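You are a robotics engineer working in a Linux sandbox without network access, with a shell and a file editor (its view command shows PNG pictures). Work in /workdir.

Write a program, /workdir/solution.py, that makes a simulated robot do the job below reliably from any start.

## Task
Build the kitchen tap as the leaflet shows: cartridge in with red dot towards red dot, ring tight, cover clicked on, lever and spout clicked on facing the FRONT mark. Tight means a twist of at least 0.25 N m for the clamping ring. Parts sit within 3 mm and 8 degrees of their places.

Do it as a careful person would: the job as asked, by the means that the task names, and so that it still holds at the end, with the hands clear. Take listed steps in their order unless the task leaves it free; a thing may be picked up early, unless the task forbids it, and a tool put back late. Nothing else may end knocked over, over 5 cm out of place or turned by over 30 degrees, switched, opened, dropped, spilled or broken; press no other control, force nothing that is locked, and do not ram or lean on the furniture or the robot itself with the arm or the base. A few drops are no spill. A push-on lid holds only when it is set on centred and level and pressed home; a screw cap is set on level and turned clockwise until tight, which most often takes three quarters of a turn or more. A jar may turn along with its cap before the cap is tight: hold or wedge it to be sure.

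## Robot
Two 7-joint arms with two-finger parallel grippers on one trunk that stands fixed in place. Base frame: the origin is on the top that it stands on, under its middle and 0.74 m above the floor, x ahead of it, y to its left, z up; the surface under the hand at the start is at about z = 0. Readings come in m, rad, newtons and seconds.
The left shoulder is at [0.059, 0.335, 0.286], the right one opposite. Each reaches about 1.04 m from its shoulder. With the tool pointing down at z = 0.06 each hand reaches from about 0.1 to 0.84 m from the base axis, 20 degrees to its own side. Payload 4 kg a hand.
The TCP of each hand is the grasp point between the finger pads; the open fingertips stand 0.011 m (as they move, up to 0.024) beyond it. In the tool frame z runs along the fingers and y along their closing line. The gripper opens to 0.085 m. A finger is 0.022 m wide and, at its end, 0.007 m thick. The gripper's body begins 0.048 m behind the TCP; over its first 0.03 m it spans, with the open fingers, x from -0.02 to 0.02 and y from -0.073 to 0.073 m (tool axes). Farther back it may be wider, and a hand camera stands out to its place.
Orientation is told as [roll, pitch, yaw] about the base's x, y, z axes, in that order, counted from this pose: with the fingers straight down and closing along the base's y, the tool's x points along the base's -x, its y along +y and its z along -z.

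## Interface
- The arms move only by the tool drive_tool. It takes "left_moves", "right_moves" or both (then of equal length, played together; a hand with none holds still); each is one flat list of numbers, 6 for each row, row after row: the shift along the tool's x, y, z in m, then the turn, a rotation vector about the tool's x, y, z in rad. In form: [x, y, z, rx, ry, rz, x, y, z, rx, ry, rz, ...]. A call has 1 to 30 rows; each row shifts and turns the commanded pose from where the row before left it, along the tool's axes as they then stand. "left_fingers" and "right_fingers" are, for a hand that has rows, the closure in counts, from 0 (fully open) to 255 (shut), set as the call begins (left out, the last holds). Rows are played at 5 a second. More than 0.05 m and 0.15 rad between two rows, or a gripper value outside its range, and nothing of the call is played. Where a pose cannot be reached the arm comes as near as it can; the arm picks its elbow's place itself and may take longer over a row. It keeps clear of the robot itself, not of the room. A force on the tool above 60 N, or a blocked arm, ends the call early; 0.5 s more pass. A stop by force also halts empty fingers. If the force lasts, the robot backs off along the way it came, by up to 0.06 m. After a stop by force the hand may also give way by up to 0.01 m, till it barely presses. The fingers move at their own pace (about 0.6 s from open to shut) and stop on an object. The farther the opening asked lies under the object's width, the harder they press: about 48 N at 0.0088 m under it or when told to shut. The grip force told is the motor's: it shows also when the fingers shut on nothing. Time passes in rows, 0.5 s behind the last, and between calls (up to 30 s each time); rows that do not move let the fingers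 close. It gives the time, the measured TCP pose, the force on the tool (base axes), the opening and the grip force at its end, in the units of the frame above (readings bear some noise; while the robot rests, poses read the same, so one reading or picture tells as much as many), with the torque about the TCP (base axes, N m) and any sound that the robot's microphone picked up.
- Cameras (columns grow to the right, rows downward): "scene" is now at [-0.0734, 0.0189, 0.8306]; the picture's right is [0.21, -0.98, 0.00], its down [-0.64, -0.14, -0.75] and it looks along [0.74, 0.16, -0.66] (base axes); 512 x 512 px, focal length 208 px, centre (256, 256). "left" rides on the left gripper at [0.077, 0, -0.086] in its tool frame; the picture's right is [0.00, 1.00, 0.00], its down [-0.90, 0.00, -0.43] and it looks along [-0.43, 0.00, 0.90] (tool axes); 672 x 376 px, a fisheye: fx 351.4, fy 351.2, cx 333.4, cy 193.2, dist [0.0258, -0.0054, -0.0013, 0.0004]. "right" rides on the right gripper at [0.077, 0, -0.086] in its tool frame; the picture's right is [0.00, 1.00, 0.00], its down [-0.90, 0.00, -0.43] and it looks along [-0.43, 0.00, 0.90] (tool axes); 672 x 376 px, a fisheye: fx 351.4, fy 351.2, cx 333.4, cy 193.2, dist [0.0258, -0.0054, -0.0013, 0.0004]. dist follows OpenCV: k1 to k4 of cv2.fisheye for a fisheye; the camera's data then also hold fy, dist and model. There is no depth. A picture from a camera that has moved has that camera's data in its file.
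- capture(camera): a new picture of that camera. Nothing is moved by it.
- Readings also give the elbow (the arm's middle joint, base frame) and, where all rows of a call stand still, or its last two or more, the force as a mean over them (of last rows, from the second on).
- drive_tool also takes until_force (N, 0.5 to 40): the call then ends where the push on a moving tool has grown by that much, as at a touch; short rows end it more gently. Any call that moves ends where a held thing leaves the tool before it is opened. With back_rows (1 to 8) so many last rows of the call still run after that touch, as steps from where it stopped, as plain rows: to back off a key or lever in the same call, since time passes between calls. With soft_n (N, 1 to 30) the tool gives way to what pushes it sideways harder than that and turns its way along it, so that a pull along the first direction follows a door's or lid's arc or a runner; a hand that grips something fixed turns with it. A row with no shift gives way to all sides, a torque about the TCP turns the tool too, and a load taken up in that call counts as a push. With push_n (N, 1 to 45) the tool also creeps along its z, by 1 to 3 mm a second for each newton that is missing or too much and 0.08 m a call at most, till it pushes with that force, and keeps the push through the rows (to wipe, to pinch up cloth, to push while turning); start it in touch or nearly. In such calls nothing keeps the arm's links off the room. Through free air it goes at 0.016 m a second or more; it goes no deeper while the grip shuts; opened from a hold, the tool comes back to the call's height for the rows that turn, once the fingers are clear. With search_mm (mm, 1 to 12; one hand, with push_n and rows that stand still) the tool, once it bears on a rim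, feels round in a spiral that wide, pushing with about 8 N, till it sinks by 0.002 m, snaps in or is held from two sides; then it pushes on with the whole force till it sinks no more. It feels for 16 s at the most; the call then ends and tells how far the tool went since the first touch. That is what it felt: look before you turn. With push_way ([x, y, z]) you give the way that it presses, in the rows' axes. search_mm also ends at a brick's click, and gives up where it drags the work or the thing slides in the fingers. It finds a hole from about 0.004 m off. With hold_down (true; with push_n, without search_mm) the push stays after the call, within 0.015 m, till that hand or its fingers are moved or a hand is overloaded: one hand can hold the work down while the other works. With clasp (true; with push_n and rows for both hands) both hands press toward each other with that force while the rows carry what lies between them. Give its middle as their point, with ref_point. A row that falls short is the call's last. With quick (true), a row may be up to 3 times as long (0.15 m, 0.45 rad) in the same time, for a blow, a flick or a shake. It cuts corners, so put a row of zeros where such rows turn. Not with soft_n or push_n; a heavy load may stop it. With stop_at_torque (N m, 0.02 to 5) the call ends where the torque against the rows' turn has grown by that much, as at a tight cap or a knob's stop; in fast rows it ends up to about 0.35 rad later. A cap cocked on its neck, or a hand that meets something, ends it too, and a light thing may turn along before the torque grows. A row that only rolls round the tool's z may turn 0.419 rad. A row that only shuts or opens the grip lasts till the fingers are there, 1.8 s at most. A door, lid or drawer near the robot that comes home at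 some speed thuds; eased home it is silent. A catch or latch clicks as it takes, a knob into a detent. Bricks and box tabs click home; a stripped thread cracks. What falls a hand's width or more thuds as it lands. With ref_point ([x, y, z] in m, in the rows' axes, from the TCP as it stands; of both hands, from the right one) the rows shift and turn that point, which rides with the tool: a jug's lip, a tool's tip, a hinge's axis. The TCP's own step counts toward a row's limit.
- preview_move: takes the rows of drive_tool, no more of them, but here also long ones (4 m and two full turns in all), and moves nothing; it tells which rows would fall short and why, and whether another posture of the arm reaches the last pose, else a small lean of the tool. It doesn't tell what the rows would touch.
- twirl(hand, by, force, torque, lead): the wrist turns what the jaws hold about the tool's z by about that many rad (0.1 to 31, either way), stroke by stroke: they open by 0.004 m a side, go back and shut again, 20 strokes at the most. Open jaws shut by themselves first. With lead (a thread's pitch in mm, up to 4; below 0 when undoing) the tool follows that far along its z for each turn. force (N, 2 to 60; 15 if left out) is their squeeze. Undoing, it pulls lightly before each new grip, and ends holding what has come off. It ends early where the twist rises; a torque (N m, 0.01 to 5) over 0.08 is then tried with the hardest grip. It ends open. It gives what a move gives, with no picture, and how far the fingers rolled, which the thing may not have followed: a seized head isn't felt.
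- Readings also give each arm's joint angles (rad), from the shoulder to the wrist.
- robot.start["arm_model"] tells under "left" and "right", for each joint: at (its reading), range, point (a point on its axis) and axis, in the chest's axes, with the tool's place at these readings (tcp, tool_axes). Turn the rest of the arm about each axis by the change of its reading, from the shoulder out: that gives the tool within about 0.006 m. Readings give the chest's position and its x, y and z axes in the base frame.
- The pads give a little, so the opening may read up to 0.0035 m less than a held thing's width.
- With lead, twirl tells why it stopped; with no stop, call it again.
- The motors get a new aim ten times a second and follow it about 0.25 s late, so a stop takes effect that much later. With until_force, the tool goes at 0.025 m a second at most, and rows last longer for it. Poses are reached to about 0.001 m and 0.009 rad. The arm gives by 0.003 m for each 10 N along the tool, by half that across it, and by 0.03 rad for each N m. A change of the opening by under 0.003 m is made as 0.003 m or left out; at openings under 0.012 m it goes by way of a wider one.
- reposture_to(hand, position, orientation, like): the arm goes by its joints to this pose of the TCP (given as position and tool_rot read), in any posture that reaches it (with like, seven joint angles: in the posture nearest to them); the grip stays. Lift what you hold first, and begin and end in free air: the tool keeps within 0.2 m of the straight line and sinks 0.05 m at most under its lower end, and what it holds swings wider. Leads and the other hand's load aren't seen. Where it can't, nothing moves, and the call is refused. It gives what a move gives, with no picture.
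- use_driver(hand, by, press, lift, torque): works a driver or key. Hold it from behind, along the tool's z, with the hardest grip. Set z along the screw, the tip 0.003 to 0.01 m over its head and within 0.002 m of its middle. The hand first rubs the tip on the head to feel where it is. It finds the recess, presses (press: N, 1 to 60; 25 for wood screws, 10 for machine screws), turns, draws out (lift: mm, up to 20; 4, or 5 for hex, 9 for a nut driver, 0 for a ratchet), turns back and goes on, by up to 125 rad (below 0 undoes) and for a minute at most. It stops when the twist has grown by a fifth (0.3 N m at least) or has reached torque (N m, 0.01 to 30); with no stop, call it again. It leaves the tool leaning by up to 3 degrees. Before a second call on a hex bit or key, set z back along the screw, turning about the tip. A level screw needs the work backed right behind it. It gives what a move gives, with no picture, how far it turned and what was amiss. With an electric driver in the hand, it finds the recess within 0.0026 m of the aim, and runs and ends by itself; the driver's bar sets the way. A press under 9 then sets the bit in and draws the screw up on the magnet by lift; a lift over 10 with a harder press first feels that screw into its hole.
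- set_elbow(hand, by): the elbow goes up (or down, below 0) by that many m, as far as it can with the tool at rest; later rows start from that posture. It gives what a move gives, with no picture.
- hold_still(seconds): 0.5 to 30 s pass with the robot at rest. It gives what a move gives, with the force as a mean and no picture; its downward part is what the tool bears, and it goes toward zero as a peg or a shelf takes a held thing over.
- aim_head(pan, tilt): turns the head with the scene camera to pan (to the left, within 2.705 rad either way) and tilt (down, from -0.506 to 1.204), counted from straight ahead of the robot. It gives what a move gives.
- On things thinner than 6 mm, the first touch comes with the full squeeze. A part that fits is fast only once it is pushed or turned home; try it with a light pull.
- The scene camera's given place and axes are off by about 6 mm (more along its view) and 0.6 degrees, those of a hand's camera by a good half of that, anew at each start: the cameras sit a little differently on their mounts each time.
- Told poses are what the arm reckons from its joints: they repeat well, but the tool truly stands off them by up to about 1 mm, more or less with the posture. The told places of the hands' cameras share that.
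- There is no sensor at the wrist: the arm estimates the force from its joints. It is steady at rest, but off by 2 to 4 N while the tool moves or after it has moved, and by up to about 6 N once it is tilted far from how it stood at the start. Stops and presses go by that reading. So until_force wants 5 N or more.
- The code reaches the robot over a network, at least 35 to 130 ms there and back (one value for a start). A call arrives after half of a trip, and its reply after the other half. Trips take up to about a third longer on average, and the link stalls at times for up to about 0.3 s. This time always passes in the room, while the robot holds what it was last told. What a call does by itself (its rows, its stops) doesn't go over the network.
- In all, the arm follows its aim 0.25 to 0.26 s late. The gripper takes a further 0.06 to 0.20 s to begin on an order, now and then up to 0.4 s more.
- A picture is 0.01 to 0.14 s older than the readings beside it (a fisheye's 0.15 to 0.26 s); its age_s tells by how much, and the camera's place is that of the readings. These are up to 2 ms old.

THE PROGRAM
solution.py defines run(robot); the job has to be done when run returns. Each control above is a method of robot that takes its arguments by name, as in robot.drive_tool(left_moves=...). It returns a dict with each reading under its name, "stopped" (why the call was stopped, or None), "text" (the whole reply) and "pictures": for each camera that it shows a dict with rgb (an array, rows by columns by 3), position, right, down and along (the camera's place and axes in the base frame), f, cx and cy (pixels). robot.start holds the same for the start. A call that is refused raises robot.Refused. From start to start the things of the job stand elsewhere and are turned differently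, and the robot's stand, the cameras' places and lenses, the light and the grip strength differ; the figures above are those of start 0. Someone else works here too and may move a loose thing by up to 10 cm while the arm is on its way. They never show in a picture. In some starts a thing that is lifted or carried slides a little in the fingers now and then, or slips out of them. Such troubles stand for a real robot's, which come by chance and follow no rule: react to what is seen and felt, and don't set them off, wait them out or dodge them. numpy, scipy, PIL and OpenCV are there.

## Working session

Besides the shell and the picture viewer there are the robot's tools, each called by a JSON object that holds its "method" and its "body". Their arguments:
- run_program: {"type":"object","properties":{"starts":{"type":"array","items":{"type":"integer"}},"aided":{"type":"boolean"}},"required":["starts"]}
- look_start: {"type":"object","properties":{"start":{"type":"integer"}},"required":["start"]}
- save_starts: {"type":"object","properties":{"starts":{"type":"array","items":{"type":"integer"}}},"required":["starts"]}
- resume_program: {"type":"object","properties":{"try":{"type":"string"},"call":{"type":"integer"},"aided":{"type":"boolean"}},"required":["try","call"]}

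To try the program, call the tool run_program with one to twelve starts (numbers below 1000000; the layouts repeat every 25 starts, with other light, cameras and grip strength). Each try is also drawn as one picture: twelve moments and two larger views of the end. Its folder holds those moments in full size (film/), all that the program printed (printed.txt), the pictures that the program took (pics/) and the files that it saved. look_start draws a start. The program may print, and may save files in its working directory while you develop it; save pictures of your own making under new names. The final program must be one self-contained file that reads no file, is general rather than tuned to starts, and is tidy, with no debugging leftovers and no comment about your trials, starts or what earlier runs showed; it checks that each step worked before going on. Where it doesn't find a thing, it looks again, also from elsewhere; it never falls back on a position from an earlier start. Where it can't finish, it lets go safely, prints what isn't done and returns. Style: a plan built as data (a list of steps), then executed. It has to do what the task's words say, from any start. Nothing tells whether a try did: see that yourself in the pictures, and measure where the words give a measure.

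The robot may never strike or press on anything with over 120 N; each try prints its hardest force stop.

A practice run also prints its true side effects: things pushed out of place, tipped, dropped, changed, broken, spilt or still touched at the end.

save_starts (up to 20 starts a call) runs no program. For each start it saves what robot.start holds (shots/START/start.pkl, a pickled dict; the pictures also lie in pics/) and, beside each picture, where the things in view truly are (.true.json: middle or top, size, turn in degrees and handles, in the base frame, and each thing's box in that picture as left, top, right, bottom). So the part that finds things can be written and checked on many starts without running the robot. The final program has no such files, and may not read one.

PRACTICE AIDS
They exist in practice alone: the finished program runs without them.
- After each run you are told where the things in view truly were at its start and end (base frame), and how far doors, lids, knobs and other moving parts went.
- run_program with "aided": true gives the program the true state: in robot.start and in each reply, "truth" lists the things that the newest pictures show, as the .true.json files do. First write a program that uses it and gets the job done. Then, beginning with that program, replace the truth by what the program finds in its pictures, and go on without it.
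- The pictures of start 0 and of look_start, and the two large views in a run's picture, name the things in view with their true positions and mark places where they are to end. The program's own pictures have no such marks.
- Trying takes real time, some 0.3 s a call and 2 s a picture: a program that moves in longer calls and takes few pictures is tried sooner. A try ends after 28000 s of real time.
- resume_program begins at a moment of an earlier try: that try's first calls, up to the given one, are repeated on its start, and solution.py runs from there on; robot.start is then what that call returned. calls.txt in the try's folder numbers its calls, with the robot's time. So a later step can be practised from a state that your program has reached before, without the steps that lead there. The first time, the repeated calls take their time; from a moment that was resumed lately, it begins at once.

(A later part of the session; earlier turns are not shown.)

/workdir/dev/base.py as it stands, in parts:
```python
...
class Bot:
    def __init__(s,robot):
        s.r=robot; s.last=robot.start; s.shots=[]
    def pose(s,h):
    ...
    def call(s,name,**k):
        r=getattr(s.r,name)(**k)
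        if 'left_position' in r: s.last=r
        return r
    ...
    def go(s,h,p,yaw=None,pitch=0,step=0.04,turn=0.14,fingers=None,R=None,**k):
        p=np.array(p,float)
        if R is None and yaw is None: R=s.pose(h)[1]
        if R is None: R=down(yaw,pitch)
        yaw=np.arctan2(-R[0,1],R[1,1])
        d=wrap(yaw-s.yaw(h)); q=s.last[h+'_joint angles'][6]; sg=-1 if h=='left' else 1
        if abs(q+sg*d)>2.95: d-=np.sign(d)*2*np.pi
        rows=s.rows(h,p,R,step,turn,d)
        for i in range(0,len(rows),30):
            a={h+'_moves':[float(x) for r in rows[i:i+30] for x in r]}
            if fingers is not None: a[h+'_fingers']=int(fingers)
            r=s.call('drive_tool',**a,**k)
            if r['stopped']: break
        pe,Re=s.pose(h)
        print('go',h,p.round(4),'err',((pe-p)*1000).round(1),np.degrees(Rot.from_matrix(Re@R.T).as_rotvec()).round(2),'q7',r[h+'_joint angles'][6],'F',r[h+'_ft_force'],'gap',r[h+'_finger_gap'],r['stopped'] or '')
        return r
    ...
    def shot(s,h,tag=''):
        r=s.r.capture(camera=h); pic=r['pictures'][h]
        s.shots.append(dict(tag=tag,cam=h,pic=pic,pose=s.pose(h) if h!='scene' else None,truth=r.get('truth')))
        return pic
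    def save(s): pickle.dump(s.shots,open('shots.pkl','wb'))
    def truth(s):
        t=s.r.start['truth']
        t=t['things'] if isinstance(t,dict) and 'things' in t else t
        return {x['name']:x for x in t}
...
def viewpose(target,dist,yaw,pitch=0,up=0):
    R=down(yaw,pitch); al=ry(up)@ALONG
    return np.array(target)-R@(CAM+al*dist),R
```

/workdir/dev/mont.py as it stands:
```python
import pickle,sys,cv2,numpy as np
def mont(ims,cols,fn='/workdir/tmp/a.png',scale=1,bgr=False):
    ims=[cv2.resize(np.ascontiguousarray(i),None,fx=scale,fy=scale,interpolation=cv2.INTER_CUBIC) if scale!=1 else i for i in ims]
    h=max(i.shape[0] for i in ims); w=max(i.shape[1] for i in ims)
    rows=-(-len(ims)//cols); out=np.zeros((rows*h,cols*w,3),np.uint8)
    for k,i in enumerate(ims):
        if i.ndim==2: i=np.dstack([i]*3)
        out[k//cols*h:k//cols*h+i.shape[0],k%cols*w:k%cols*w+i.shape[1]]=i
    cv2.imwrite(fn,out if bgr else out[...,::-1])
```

View /workdir/tmp/a.png

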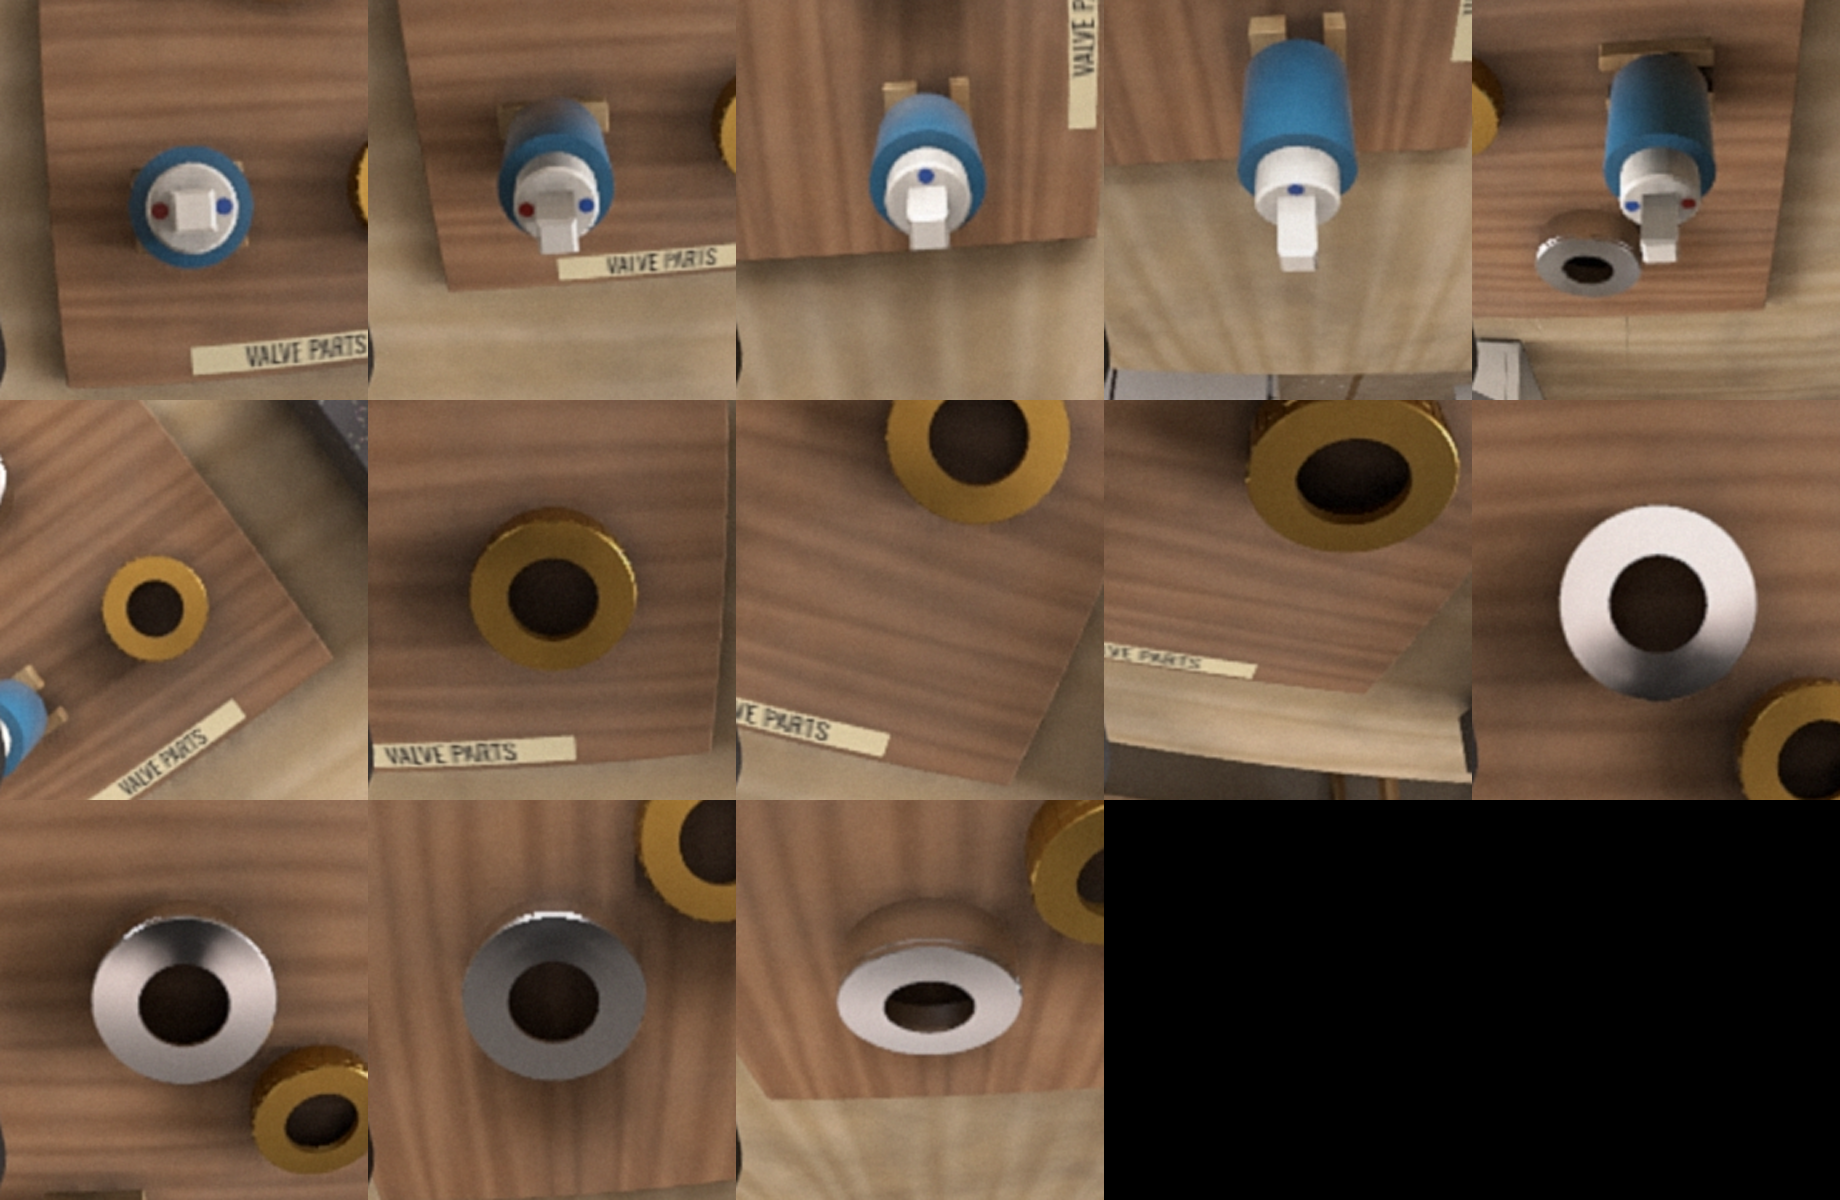

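View /workdir/tmp/b.png

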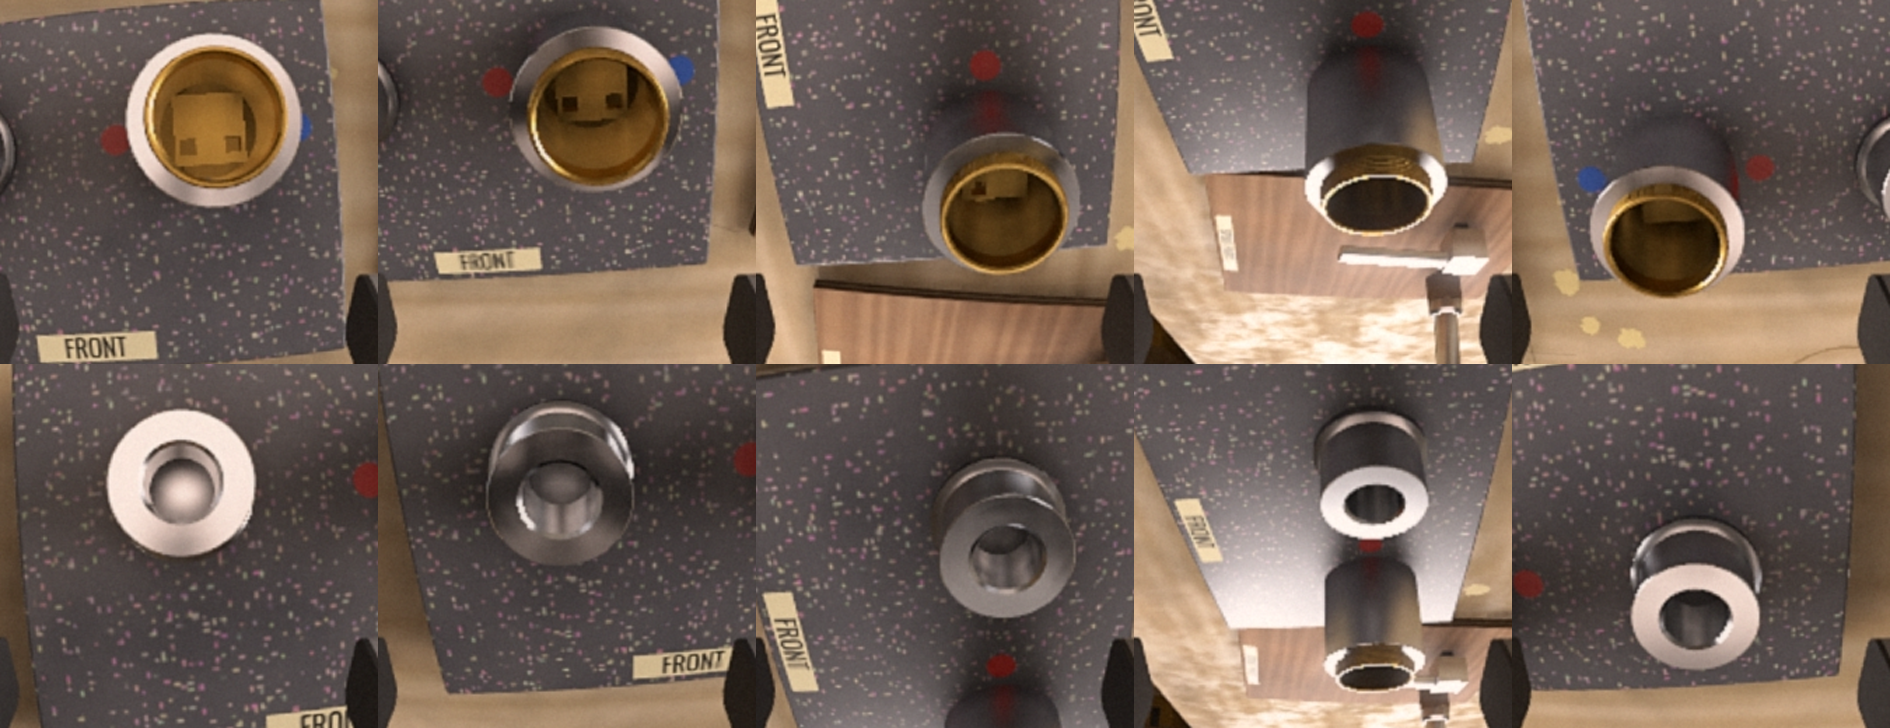

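```bash
cd /workdir; python3 - <<'E'
import sys; sys.path.insert(0,'dev')
from mont import *
S=pickle.load(open('runs/005_start16/shots.pkl','rb'))
mont([s['pic']['rgb'][:,140:530] for s in S[23:]],4,scale=1.2)
import json
for t in json.load(open('shots/16/pics/000_scene.true.json'))['things']: print(t)
E
grep -n "go right" runs/005_start16/printed.txt | sed -n 14,24p
```

```text
{'name': 'tap slab', 'centre': [0.507, -0.007, 0.047], 'size': [0.21, 0.15, 0.094], 'yaw': 94.0, 'tilt': 0, 'foot_top_z': [0.0, 0.094], 'box': [228, 268, 283, 305]}
{'name': 'tap cartridge', 'centre': [0.518, -0.305, 0.052], 'size': [0.035, 0.035, 0.077], 'yaw': 95.0, 'tilt': 0, 'foot_top_z': [0.013, 0.09], 'box': [322, 271, 333, 286]}
{'name': 'clamping ring', 'centre': [0.511, -0.221, 0.016], 'size': [0.046, 0.046, 0.014], 'yaw': 95.0, 'tilt': 0, 'foot_top_z': [0.009, 0.023], 'box': [300, 279, 312, 290]}
{'name': 'tap cover', 'centre': [0.415, -0.271, 0.018], 'size': [0.052, 0.052, 0.018], 'yaw': 95.0, 'tilt': 0, 'foot_top_z': [0.009, 0.027], 'box': [316, 298, 330, 312]}
{'name': 'tap lever', 'centre': [0.44, 0.199, 0.029], 'size': [0.026, 0.103, 0.023], 'yaw': 85.0, 'tilt': 2, 'foot_top_z': [0.015, 0.042], 'box': [195, 287, 206, 312]}
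{'name': 'tap spout', 'centre': [0.46, 0.288, 0.08], 'size': [0.03, 0.154, 0.144], 'yaw': 85.0, 'tilt': 3, 'foot_top_z': [0.005, 0.156], 'box': [165, 263, 183, 312]}
{'name': 'valve parts board', 'centre': [0.46, -0.267, 0.009], 'size': [0.19, 0.25, 0.018], 'yaw': 95.0, 'tilt': 0, 'foot_top_z': [0.0, 0.018], 'box': [290, 271, 353, 328]}
{'name': 'spout parts board', 'centre': [0.46, 0.243, 0.018], 'size': [0.19, 0.25, 0.035], 'yaw': 85.0, 'tilt': 0, 'foot_top_z': [0.0, 0.035], 'box': [158, 272, 222, 329]}
{'name': 'tap leaflet', 'centre': [0.192, 0.003, 0.133], 'size': [0.42, 0.193, 0.265], 'yaw': 89.0, 'tilt': 0, 'foot_top_z': [0.0, 0.265], 'box': [160, 338, 342, 402]}
14:go right [ 0.5177 -0.2841  0.17  ] err [-0.4  0.3  0. ] [ 0.   -0.1   0.05] q7 0.726 F [1.3, 0.4, 0.3] gap 0.0853 
15:go right [ 0.5407 -0.305   0.17  ] err [ 0.1 -0.1 -0.3] [-0.37  0.   -0.34] q7 -0.134 F [1.0, -1.3, -0.4] gap 0.0853 
16:go right [ 0.5407 -0.305   0.1336] err [0.3 0.1 0.7] [0.16 0.06 0.37] q7 -0.134 F [0.6, 0.6, 0.1] gap 0.0853 
17:go right [ 0.541  -0.3049  0.17  ] err [-0.8  0.7 -0.2] [ 0.05 -0.17 -0.08] q7 -0.131 F [0.8, 0.5, -1.7] gap 0.0853 
18:go right [ 0.5425 -0.221   0.17  ] err [ 0.6 -0.7 -0.5] [-0.26  0.23 -0.05] q7 -3.072 F [1.3, -1.2, -1.6] gap 0.0853 
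19:go right [ 0.5425 -0.221   0.06  ] err [-2.9 -2.7 98.2] [  0.36  -0.1  -31.79] q7 -3.065 F [0.5, -2.3, -0.5] gap 0.0853 
20:go right [ 0.5396 -0.2237  0.17  ] err [-0.9 -0.5  0. ] [ 0.08 -0.58  0.47] q7 -3.058 F [0.6, -2.1, -2.5] gap 0.0853 
21:go right [ 0.5191 -0.221   0.17  ] err [ 0.7 -0.1  0.7] [-0.23  0.12 -0.52] q7 -2.52 F [0.6, -0.1, 0.0] gap 0.0853 
22:go right [ 0.5191 -0.221   0.0784] err [ 0.4  0.9 -0.7] [0.17 0.4  0.11] q7 -2.424 F [-1.0, -1.3, -0.3] gap 0.0853 
23:go right [ 0.5195 -0.2201  0.17  ] err [-0.5  0.2  0.8] [ 0.   -0.17  0.11] q7 -2.503 F [0.6, -1.6, -1.8] gap 0.0853 
24:go right [ 0.5186 -0.2182  0.17  ] err [ 0.6 -0.2 -0.5] [ 0.2  -0.05 -0.12] q7 -2.196 F [0.3, -1.1, -1.0] gap 0.0853 
```

View /workdir/tmp/a.png

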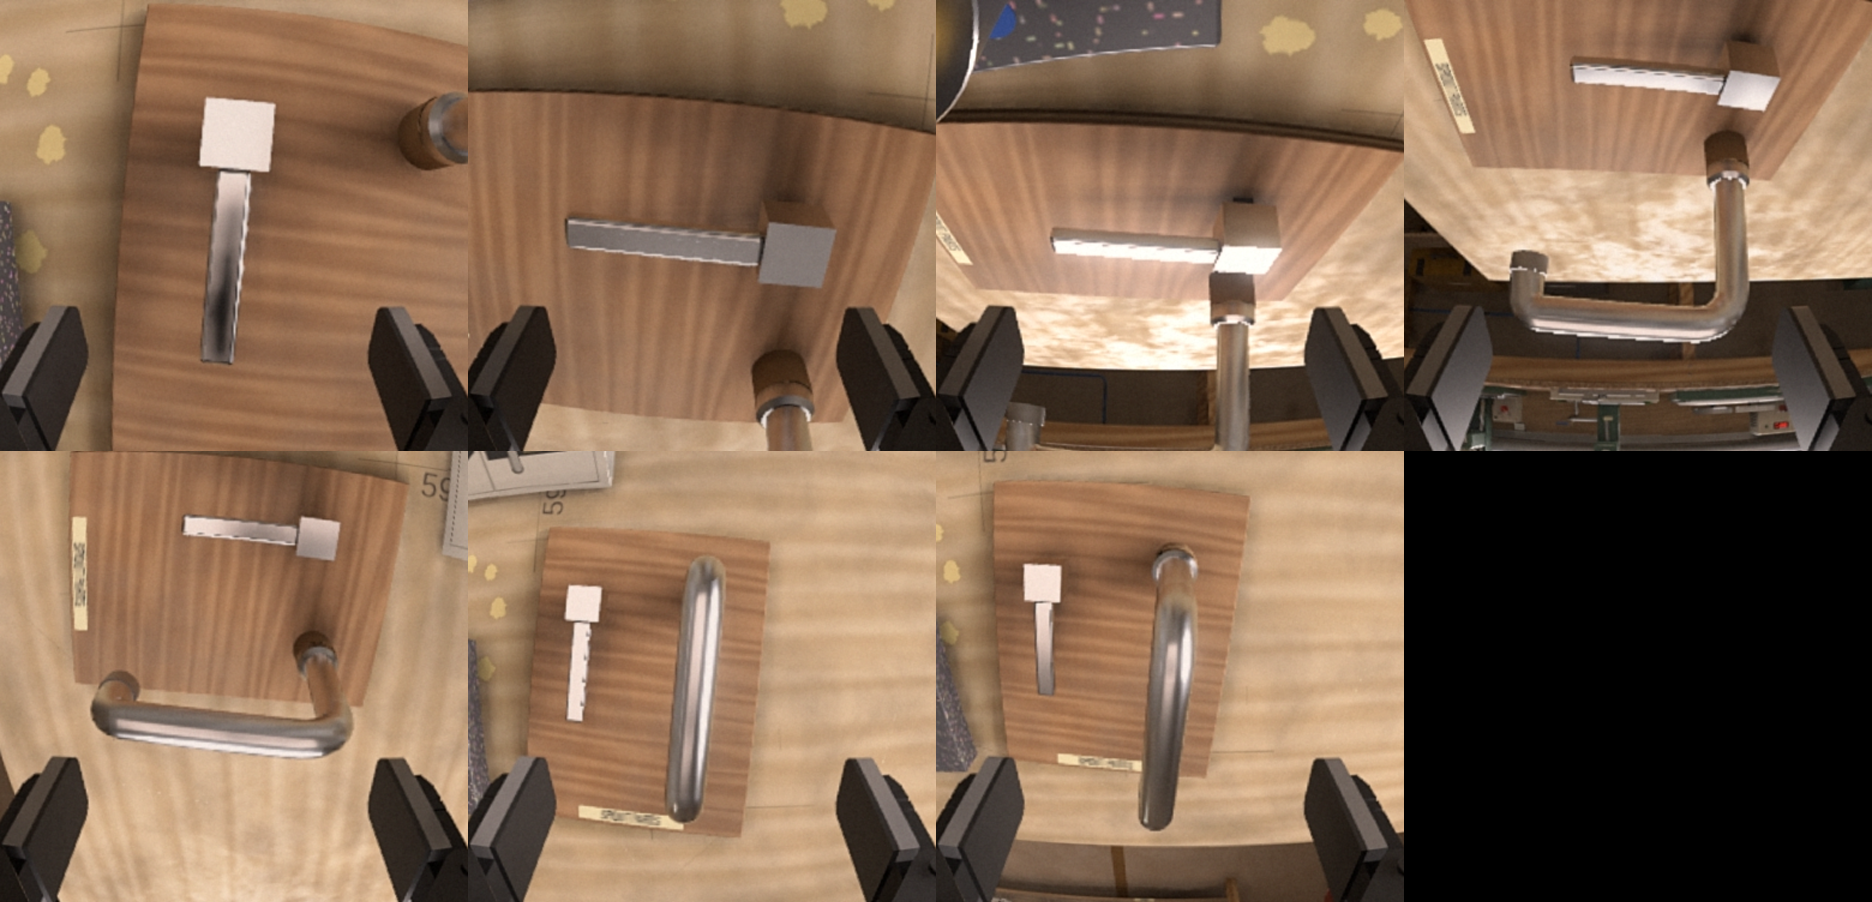

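{"method": "save_starts", "body": {"starts": [25,26,27,28,29,30,31,32,33,34,48,56,73,131,148]}}

```text
shots/25: start.pkl, pics/000_scene.true.json, pics/000_right.true.json, pics/000_left.true.json
shots/26: start.pkl, pics/000_scene.true.json, pics/000_right.true.json, pics/000_left.true.json
shots/27: start.pkl, pics/000_scene.true.json, pics/000_right.true.json, pics/000_left.true.json
shots/28: start.pkl, pics/000_scene.true.json, pics/000_right.true.json, pics/000_left.true.json
shots/29: start.pkl, pics/000_scene.true.json, pics/000_right.true.json, pics/000_left.true.json
shots/30: start.pkl, pics/000_scene.true.json, pics/000_right.true.json, pics/000_left.true.json
shots/31: start.pkl, pics/000_scene.true.json, pics/000_right.true.json, pics/000_left.true.json
shots/32: start.pkl, pics/000_scene.true.json, pics/000_right.true.json, pics/000_left.true.json
shots/33: start.pkl, pics/000_scene.true.json, pics/000_right.true.json, pics/000_left.true.json
shots/34: start.pkl, pics/000_scene.true.json, pics/000_right.true.json, pics/000_left.true.json
shots/48: start.pkl, pics/000_scene.true.json, pics/000_right.true.json, pics/000_left.true.json
shots/56: start.pkl, pics/000_scene.true.json, pics/000_right.true.json, pics/000_left.true.json
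shots/73: start.pkl, pics/000_scene.true.json, pics/000_right.true.json, pics/000_left.true.json
shots/131: start.pkl, pics/000_scene.true.json, pics/000_right.true.json, pics/000_left.true.json
shots/148: start.pkl, pics/000_scene.true.json, pics/000_right.true.json, pics/000_left.true.json
```

```bash
cd /workdir; python3 - <<'E'
import json,glob,pickle
for s in [0,25,1,26,2,27,3,28,4,29,5,30,6,31,56,131,7,32,8,33,9,34,23,48,73,148]:
    t=json.load(open(f'/workdir/shots/{s}/pics/000_scene.true.json'))
    print(s,' | '.join(f"{x['name'].replace('tap ','').replace('clamping ','')[:4]} {x['centre'][0]},{x['centre'][1]} y{x['yaw']:.0f}"+(f" t{x['tilt']}" if x['tilt'] else '') for x in t['things'][:6]))
E
```

```text
0 slab 0.54,0.008 y6 | cart 0.568,-0.271 y80 | ring 0.586,-0.174 y-144 | cove 0.477,-0.212 y80 | leve 0.496,0.161 y26 t17 | spou 0.505,0.335 y90 t3
25 slab 0.54,0.008 y6 | cart 0.568,-0.271 y80 | ring 0.586,-0.174 y-144 | cove 0.477,-0.212 y80 | leve 0.496,0.161 y26 t17 | spou 0.505,0.335 y90 t3
1 slab 0.462,0.017 y-58 | cart 0.277,-0.245 y41 | ring 0.34,-0.19 y41 | cove 0.237,-0.162 y-54 | leve 0.582,0.171 y42 t2 | spou 0.656,0.223 y42 t3
26 slab 0.462,0.017 y-58 | cart 0.277,-0.245 y41 | ring 0.34,-0.19 y41 | cove 0.237,-0.162 y-54 | leve 0.582,0.171 y42 t2 | spou 0.656,0.223 y42 t3
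2 slab 0.492,-0.009 y36 | cart 0.277,-0.248 y41 | ring 0.34,-0.193 y41 | cove 0.254,-0.143 y61 | leve 0.615,0.189 y50 t2 | spou 0.681,0.251 y50 t3
27 slab 0.492,-0.009 y36 | cart 0.277,-0.248 y41 | ring 0.34,-0.193 y41 | cove 0.254,-0.143 y61 | leve 0.615,0.189 y50 t2 | spou 0.681,0.251 y50 t3
3 slab 0.468,0.001 y43 | cart 0.315,-0.215 y45 | ring 0.374,-0.155 y45 | cove 0.274,-0.114 y45 | leve 0.583,0.178 y-52 t13 | spou 0.67,0.244 y56 t3
28 slab 0.468,0.001 y43 | cart 0.315,-0.215 y45 | ring 0.374,-0.155 y45 | cove 0.274,-0.114 y45 | leve 0.583,0.178 y-52 t13 | spou 0.67,0.244 y56 t3
4 slab 0.5,-0.008 y64 | cart 0.285,-0.215 y-58 | ring 0.355,-0.171 y-137 | cove 0.256,-0.125 y33 | leve 0.593,0.178 y45 t2 | spou 0.665,0.233 y45 t3
29 slab 0.5,-0.008 y64 | cart 0.285,-0.215 y-58 | ring 0.355,-0.171 y-137 | cove 0.256,-0.125 y33 | leve 0.593,0.178 y45 t2 | spou 0.665,0.233 y45 t3
5 slab 0.469,0.031 y-50 | cart 0.285,-0.221 y42 | ring 0.347,-0.165 y42 | cove 0.269,-0.126 y-14 | leve 0.617,0.186 y52 t2 | spou 0.682,0.25 y52 t3
30 slab 0.469,0.031 y-50 | cart 0.285,-0.221 y42 | ring 0.347,-0.165 y42 | cove 0.269,-0.126 y-14 | leve 0.617,0.186 y52 t2 | spou 0.682,0.25 y52 t3
6 slab 0.441,0.07 y133 | cart 0.224,-0.129 y-4 t73 | ring 0.29,-0.131 y-164 | cove 0.213,-0.09 y47 | leve 0.581,0.231 y52 t2 | spou 0.646,0.295 y52 t3
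31 slab 0.441,0.07 y133 | cart 0.224,-0.129 y-4 t73 | ring 0.29,-0.131 y-164 | cove 0.213,-0.09 y47 | leve 0.581,0.231 y52 t2 | spou 0.646,0.295 y52 t3
56 slab 0.441,0.07 y133 | cart 0.224,-0.129 y-4 t73 | ring 0.29,-0.131 y-164 | cove 0.213,-0.09 y47 | leve 0.581,0.231 y52 t2 | spou 0.646,0.295 y52 t3
131 slab 0.441,0.07 y133 | cart 0.224,-0.129 y-4 t73 | ring 0.29,-0.131 y-164 | cove 0.213,-0.09 y47 | leve 0.581,0.231 y52 t2 | spou 0.646,0.295 y52 t3
7 slab 0.419,0.071 y-133 | cart 0.268,-0.178 y47 | ring 0.325,-0.117 y47 | cove 0.223,-0.08 y47 | leve 0.558,0.193 y64 t11 | spou 0.629,0.269 y45 t3
32 slab 0.419,0.071 y-133 | cart 0.268,-0.178 y47 | ring 0.325,-0.117 y47 | cove 0.223,-0.08 y47 | leve 0.558,0.193 y64 t11 | spou 0.629,0.269 y45 t3
8 slab 0.453,0.046 y60 | cart 0.276,-0.252 y35 | ring 0.345,-0.203 y35 | cove 0.253,-0.146 y35 | leve 0.557,0.192 y-137 t11 | spou 0.665,0.233 y45 t3
33 slab 0.453,0.046 y60 | cart 0.276,-0.252 y35 | ring 0.345,-0.203 y35 | cove 0.253,-0.146 y35 | leve 0.557,0.192 y-137 t11 | spou 0.665,0.233 y45 t3
9 slab 0.523,-0.01 y132 | cart 0.292,-0.234 y52 | ring 0.345,-0.168 y52 | cove 0.251,-0.129 y-47 | leve 0.624,0.208 y40 t2 | spou 0.7,0.258 y40 t3
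34 slab 0.523,-0.01 y132 | cart 0.292,-0.234 y52 | ring 0.345,-0.168 y52 | cove 0.251,-0.129 y-47 | leve 0.624,0.208 y40 t2 | spou 0.7,0.258 y40 t3
23 slab 0.483,-0.023 y-52 | cart 0.341,-0.293 y57 t90 | ring 0.337,-0.174 y54 | cove 0.231,-0.148 y54 | leve 0.61,0.195 y43 t2 | spou 0.684,0.248 y43 t3
48 slab 0.483,-0.023 y-52 | cart 0.341,-0.293 y57 t90 | ring 0.337,-0.174 y54 | cove 0.231,-0.148 y54 | leve 0.61,0.195 y43 t2 | spou 0.684,0.248 y43 t3
73 slab 0.483,-0.023 y-52 | cart 0.341,-0.293 y57 t90 | ring 0.337,-0.174 y54 | cove 0.231,-0.148 y54 | leve 0.61,0.195 y43 t2 | spou 0.684,0.248 y43 t3
148 slab 0.483,-0.023 y-52 | cart 0.341,-0.293 y57 t90 | ring 0.337,-0.174 y54 | cove 0.231,-0.148 y54 | leve 0.61,0.195 y43 t2 | spou 0.684,0.248 y43 t3
```

```bash
cd /workdir
cat > dev/cam.py <<'E'
import numpy as np, cv2
from scipy.spatial.transform import Rotation as Rot
class View:
    def __init__(s,pic,fix=None):
        s.pic=pic; s.rgb=pic['rgb']; s.setfix(np.zeros(6) if fix is None else fix)
    def setfix(s,fix):
        pic=s.pic
        M=np.array([pic['right'],pic['down'],pic['along']]).T; U,_,V=np.linalg.svd(M); M=U@V
        s.p=np.array(pic['position'])+M@fix[:3]; s.R=M@Rot.from_rotvec(fix[3:]).as_matrix(); return s
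    def proj(s,P):
        pic=s.pic; c=(np.asarray(P)-s.p)@s.R; x,y,z=c[...,0],c[...,1],c[...,2]
        if 'dist' in pic:
            r=np.hypot(x,y)+1e-12; t=np.arctan2(r,z); k=pic['dist']; t2=t*t
            g=t*(1+t2*(k[0]+t2*(k[1]+t2*(k[2]+t2*k[3]))))/r
        else: g=1/np.maximum(z,1e-6)
        return np.stack([pic['f']*x*g+pic['cx'],pic.get('fy',pic['f'])*y*g+pic['cy']],-1)
    def ray(s,uv):
        pic=s.pic; uv=np.asarray(uv,float); x=(uv[...,0]-pic['cx'])/pic['f']; y=(uv[...,1]-pic['cy'])/pic.get('fy',pic['f'])
        r=np.hypot(x,y)+1e-12
        if 'dist' in pic:
            k=pic['dist']; t=r.copy()
            for _ in range(6): t2=t*t; t=r/(1+t2*(k[0]+t2*(k[1]+t2*(k[2]+t2*k[3]))))
        else: t=np.arctan(r)
        return np.stack([x/r*np.sin(t),y/r*np.sin(t),np.cos(t)],-1)@s.R.T
    def hit(s,uv,z):
        d=s.ray(uv); return s.p+d*((z-s.p[2])/d[...,2])[...,None]
    def ortho(s,c,half,res,z,yaw=0):
        n=int(round(half/res)); g=np.arange(-n,n+1)*res; X,Y=np.meshgrid(g,-g)
        P=np.stack([c[0]+X*np.cos(yaw)-Y*np.sin(yaw),c[1]+X*np.sin(yaw)+Y*np.cos(yaw),X*0+z],-1); uv=s.proj(P).astype(np.float32)
        return cv2.remap(s.rgb,uv[...,0],uv[...,1],cv2.INTER_CUBIC)
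E
cat > dev/ba.py <<'E'
import sys,pickle; sys.path.insert(0,'/workdir/dev')
from cam import *
from scipy.optimize import least_squares
def matches(views,c,z,half=0.14,res=0.0005):
    sift=cv2.SIFT_create(contrastThreshold=0.02); F=[]
    for v in views:
        o=cv2.cvtColor(v.ortho(c,half,res,z),cv2.COLOR_RGB2GRAY); k,d=sift.detectAndCompute(o,None)
        n=o.shape[0]//2; xy=np.array([p.pt for p in k])-0.25; P=np.c_[c[0]+(xy[:,0]-n)*res,c[1]-(xy[:,1]-n)*res,np.full(len(xy),z)]
        F.append((P,d,v.proj(P)))
    M=[]
    for i in range(len(views)):
        for j in range(i):
            m=cv2.BFMatcher().knnMatch(F[i][1],F[j][1],k=2)
            g=[(a.queryIdx,a.trainIdx) for a,b in m if a.distance<0.7*b.distance and np.linalg.norm(F[i][0][a.queryIdx]-F[j][0][a.trainIdx])<0.015]
            if len(g)>10: g=np.array(g); M.append((i,j,F[i][2][g[:,0]],F[j][2][g[:,1]]))
    return M
def solve(views,M,z0,free_z=True):
    def res(x):
        for v in views: v.setfix(x[:6])
        z=x[6] if free_z else z0
        return np.concatenate([(views[i].hit(a,z)-views[j].hit(b,z))[:,:2].ravel() for i,j,a,b in M])*1000
    r=least_squares(res,np.r_[np.zeros(6),z0],loss='soft_l1',f_scale=1.0,x_scale=[1e-3]*3+[3e-3]*3+[1e-3])
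    r=least_squares(res,r.x,loss='cauchy',f_scale=0.4,x_scale=[1e-3]*3+[3e-3]*3+[1e-3])
    return r.x,np.median(np.abs(r.fun))
if __name__=='__main__':
    S=pickle.load(open('runs/005_start16/shots.pkl','rb'))
    V=[View(s['pic']) for s in S[13:23]]
    M=matches(V,[0.507,-0.007],0.03); print([(i,j,len(a)) for i,j,a,b in M])
    x,e=solve(V,M,0.03); print(x[:3]*1000,np.degrees(x[3:6]),x[6],e); np.save('tmp/fixL16.npy',x[:6])
    V=[View(s['pic']) for s in S[:13]]
    M=matches(V,[0.48,-0.267],0.009); print([(i,j,len(a)) for i,j,a,b in M])
    x,e=solve(V,M,0.009); print(x[:3]*1000,np.degrees(x[3:6]),x[6],e); np.save('tmp/fixR16.npy',x[:6])
E
python3 dev/ba.py
```

```text
[(1, 0, 271), (2, 0, 257), (2, 1, 167), (3, 0, 145), (3, 1, 84), (3, 2, 193), (4, 0, 297), (4, 1, 182), (4, 2, 248), (4, 3, 135), (5, 0, 272), (5, 1, 199), (5, 2, 287), (5, 3, 169), (5, 4, 309), (6, 0, 210), (6, 1, 255), (6, 2, 229), (6, 3, 138), (6, 4, 249), (6, 5, 344), (7, 0, 155), (7, 1, 141), (7, 2, 142), (7, 3, 177), (7, 4, 203), (7, 5, 291), (7, 6, 236), (8, 0, 73), (8, 1, 85), (8, 4, 73), (8, 5, 120), (8, 6, 88), (8, 7, 163), (9, 0, 245), (9, 1, 143), (9, 2, 251), (9, 3, 166), (9, 4, 415), (9, 5, 401), (9, 6, 237), (9, 7, 261), (9, 8, 87)]
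[ 1.7856493  -2.91995313  3.91627348] [-0.65328185 -0.16011224  0.13924931] 0.036445130476532514 0.4570705200230112
[(1, 0, 38), (2, 0, 55), (2, 1, 45), (3, 0, 39), (3, 1, 23), (3, 2, 35), (4, 0, 36), (4, 1, 26), (4, 2, 49), (4, 3, 36), (5, 0, 43), (5, 1, 30), (5, 2, 52), (5, 3, 25), (5, 4, 32), (6, 0, 35), (6, 1, 38), (6, 2, 42), (6, 3, 33), (6, 4, 36), (6, 5, 39), (7, 0, 24), (7, 1, 25), (7, 2, 29), (7, 3, 18), (7, 4, 29), (7, 5, 27), (7, 6, 48), (8, 5, 14), (8, 6, 12), (11, 0, 41), (11, 1, 35), (11, 2, 52), (11, 3, 36), (11, 4, 41), (11, 5, 41), (11, 6, 47), (11, 7, 40), (12, 0, 15), (12, 2, 15), (12, 5, 21), (12, 6, 14), (12, 7, 22), (12, 11, 34)]
[-3.10134028 -2.16535005  1.10237061] [-0.19508615  0.48728325 -0.03525553] 0.007752225917769235 0.29190170327125786
```

```bash
cd /workdir; sed -i "s/^        print('go',h/        if s.loud: print('go',h/; s/s.shots=\[\]/s.shots=[]; s.loud=False/" dev/base.py; cat > dev/e3.py <<'E'
def run(robot):
    b=Bot(robot); T=b.truth()
    S=T['tap slab']; c=np.array(S['centre']); c[2]=0.03
    for h,sg in (('right',-1),('left',1)):
        if h=='right': b.go('left',[0.5,0.35,0.35])
        else: b.go('right',[0.45,-0.3,0.35],-1.0)
        b.go(h,[c[0],c[1],0.3],sg*0.3)
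        for yaw,pi,d in ((20,0,0.22),(20,0.42,0.22),(110,0,0.22),(110,0.42,0.22),(200,0,0.22),(200,0.42,0.22),(270,0,0.22),(180,0,0.32),(110,0,0.32),(20,0,0.32)):
            p,R=viewpose(c,d,np.radians(yaw*sg),pi)
            b.go(h,p,R=R); b.shot(h,'a'); b.call('hold_still',seconds=1.0); b.shot(h,'b')
        b.go(h,[c[0],c[1],0.3])
    b.save()
E
cat dev/base.py dev/e3.py > solution.py
```

```text
(no output)
```

{"method": "run_program", "body": {"starts": [1], "aided": true}}

```text
start 1: the program ran to its end; ended at 96 s after 86 calls; force stops 0; side effects: none; picture: runs/007_start1/film.png
truly, at the start (base frame, m): tap slab middle [0.462, 0.017, 0.047], turned -58.0 degrees; tap cartridge middle [0.277, -0.245, 0.052], turned 41.0 degrees; clamping ring middle [0.34, -0.19, 0.016], turned 41.0 degrees; tap cover middle [0.237, -0.162, 0.018], turned -54.0 degrees; tap lever middle [0.582, 0.171, 0.029], turned 42.0 degrees; tap spout middle [0.656, 0.223, 0.08], turned 42.0 degrees; tap leaflet middle [0.339, 0.255, 0.133], turned 43.0 degrees; spout parts board middle [0.626, 0.189, 0.018], turned 42.0 degrees; valve parts board middle [0.272, -0.176, 0.009], turned 41.0 degrees
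truly, at the end (base frame, m): tap slab middle [0.462, 0.017, 0.047], turned -58.0 degrees; tap cartridge middle [0.277, -0.245, 0.052], turned 41.0 degrees; clamping ring middle [0.34, -0.19, 0.016], turned 41.0 degrees; tap cover middle [0.237, -0.162, 0.018], turned -54.0 degrees; tap lever middle [0.582, 0.171, 0.029], turned 42.0 degrees; tap spout middle [0.656, 0.223, 0.08], turned 42.0 degrees; tap leaflet middle [0.339, 0.255, 0.133], turned 43.0 degrees; spout parts board middle [0.626, 0.189, 0.018], turned 42.0 degrees; valve parts board middle [0.272, -0.176, 0.009], turned 41.0 degrees
```

```bash
cd /workdir; cat > tmp/t.py <<'E'
import sys; sys.path.insert(0,'dev')
from ba import *
np.set_printoptions(precision=2,suppress=True,linewidth=150)
S=pickle.load(open('runs/007_start1/shots.pkl','rb'))
c=np.array([0.462,0.017]); a=np.radians(-58); E=np.array([[np.cos(a),np.sin(a)],[-np.sin(a),np.cos(a)]])
for h in ('right','left'):
  for tag in 'ab':
    V=[View(s['pic']) for s in S if s['cam']==h and s['tag']==tag]
    M=matches(V,c,0.03)
    M2=[]
    for i,j,p,q in M:
        l=(V[i].hit(p,0.03)[:,:2]-c)@E.T; k=(abs(l[:,0])<0.095)&(abs(l[:,1])<0.065); M2.append((i,j,p[k],q[k]))
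    x,e=solve(V,M2,0.03); print(h,tag,x[:3]*1000,np.degrees(x[3:6]),x[6]*1000,e)
    for v in V: v.setfix(x[:6])
    A=[];B=[]
    for i,j,p,q in M2:
        r=np.zeros(len(V)); r[i]=1;r[j]=-1; A.append(r); B.append(np.median(V[i].hit(p,x[6])-V[j].hit(q,x[6]),0)[:2])
    print((np.linalg.lstsq(np.array(A),np.array(B),rcond=None)[0]*1000).T)
  Sa=[s for s in S if s['cam']==h]
  print([ (np.linalg.norm(Sa[i]['pic']['position']-Sa[i+1]['pic']['position'])*1000).round(1) for i in range(0,20,2)])
E
python3 tmp/t.py
```

```text
right a [-1.63 -1.46 -0.69] [-0.35  0.19 -1.92] 37.04569424313645 0.5447574091876142
[[-0.12  0.17 -0.25 -0.45  0.02  0.71 -0.26  0.12  0.08 -0.02]
 [-0.32 -0.24 -0.1  -0.69  1.36 -0.9   1.1  -0.61  0.61 -0.23]]
right b [-0.28 -0.89 -2.04] [-0.02 -0.09 -0.42] 35.381765582979966 0.14231249150026964
[[-0.06 -0.05  0.09 -0.09  0.1   0.09 -0.14  0.01 -0.02  0.09]
 [-0.01  0.04 -0.08 -0.06  0.04  0.08  0.09 -0.27  0.23 -0.06]]
[np.float64(0.5), np.float64(0.8), np.float64(0.7), np.float64(0.5), np.float64(0.6), np.float64(0.3), np.float64(0.6), np.float64(0.6), np.float64(0.5), np.float64(0.5)]
left a [-0.68  2.29 11.32] [-0.3   0.27 -1.03] 36.11423222725097 0.4136154831554245
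[[ 0.15 -0.29 -0.28 -0.38  0.55 -0.35 -0.06  0.78 -0.25  0.11]
 [-0.29 -1.66  0.24 -0.17  0.26 -0.32  0.04  0.83  0.15  0.93]]
left b [-0.26  2.07  3.42] [-0.36  0.19 -0.15] 36.4048885936025 0.14279186653887513
[[ 0.    0.01  0.01 -0.1   0.13  0.01 -0.1   0.02  0.18 -0.16]
 [-0.11  0.12 -0.01 -0.1   0.09 -0.05 -0.2   0.01  0.25  0.  ]]
[np.float64(0.2), np.float64(0.5), np.float64(0.6), np.float64(0.9), np.float64(0.2), np.float64(0.1), np.float64(0.2), np.float64(0.5), np.float64(0.5), np.float64(0.4)]
```

```bash
cd /workdir
cat > dev/meas.py <<'E'
import sys; sys.path.insert(0,'/workdir/dev')
from ba import *
from mont import mont
from scipy.ndimage import map_coordinates, gaussian_filter
np.set_printoptions(precision=2,suppress=True,linewidth=150)
def edges(v,P,Nn,w):
    # P: 3d pts, Nn: 3d normals; returns image pts of strongest edge
    uv=v.proj(P); n=v.proj(P+Nn*1e-4)-uv; n/=np.linalg.norm(n,axis=1,keepdims=True)
    t=np.arange(-w,w+.01,.25); q=uv[:,None]+n[:,None]*t[None,:,None]
    im=gaussian_filter(v.rgb.astype(float),(.6,.6,0))
    g=np.stack([map_coordinates(im[...,c],[q[...,1],q[...,0]],order=1) for c in range(3)],-1)
    d=np.linalg.norm(g[:,4:]-g[:,:-4],axis=-1); k=d.argmax(1); ok=(k>0)&(k<d.shape[1]-1)&(d.max(1)>6)
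    return (uv+n*t[2:-2][k][:,None])[ok]
def circ(V,x,ws=(4,2.5,1.5),free=(0,1,2,3)):
    x=np.array(x,float); a=np.linspace(0,2*np.pi,90,endpoint=False); Nn=np.c_[np.cos(a),np.sin(a),0*a]; free=list(free)
    for w in ws:
        E=[edges(v,x[:3]+Nn*x[3],Nn,w) for v in V]
        def res(y):
            z=x.copy(); z[free]=y
            return np.concatenate([np.linalg.norm(v.hit(e,z[2])[:,:2]-z[:2],axis=1)-z[3] for v,e in zip(V,E)])*1000
        r=least_squares(res,x[free],loss='cauchy',f_scale=0.3,x_scale=1e-3); x[free]=r.x
    return x,np.median(abs(r.fun)),len(r.fun)
def calib(V,c,yaw,z=0.036,free=True):
    a=yaw; E=np.array([[np.cos(a),np.sin(a)],[-np.sin(a),np.cos(a)]]); M2=[]
    for i,j,p,q in matches(V,c,z):
        l=(V[i].hit(p,z)[:,:2]-c)@E.T; k=(abs(l[:,0])<0.095)&(abs(l[:,1])<0.065); M2.append((i,j,p[k],q[k]))
    x,e=solve(V,M2,z,free)
    for v in V: v.setfix(x[:6])
    return x,e
E
cat > tmp/t.py <<'E'
import sys; sys.path.insert(0,'dev')
from meas import *
S=pickle.load(open('runs/007_start1/shots.pkl','rb'))
c=np.array([0.462,0.017]); a=np.radians(-58)
V=[View(s['pic']) for s in S if s['cam']=='left' and s['tag']=='b']
x,e=calib(V,c,a); np.save('tmp/fixL1.npy',x[:6])
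ims=[]
for z in (0.036,0.066,0.086):
    o=np.median([v.ortho(c,0.115,0.0004,z,a) for v in V],0).astype(np.uint8); ims.append(o)
mont(ims,3)
V=[View(s['pic']) for s in S if s['cam']=='right' and s['tag']=='b']
x,e=calib(V,c,a); np.save('tmp/fixR1.npy',x[:6])
E
python3 tmp/t.py
```

```text
(no output)
```

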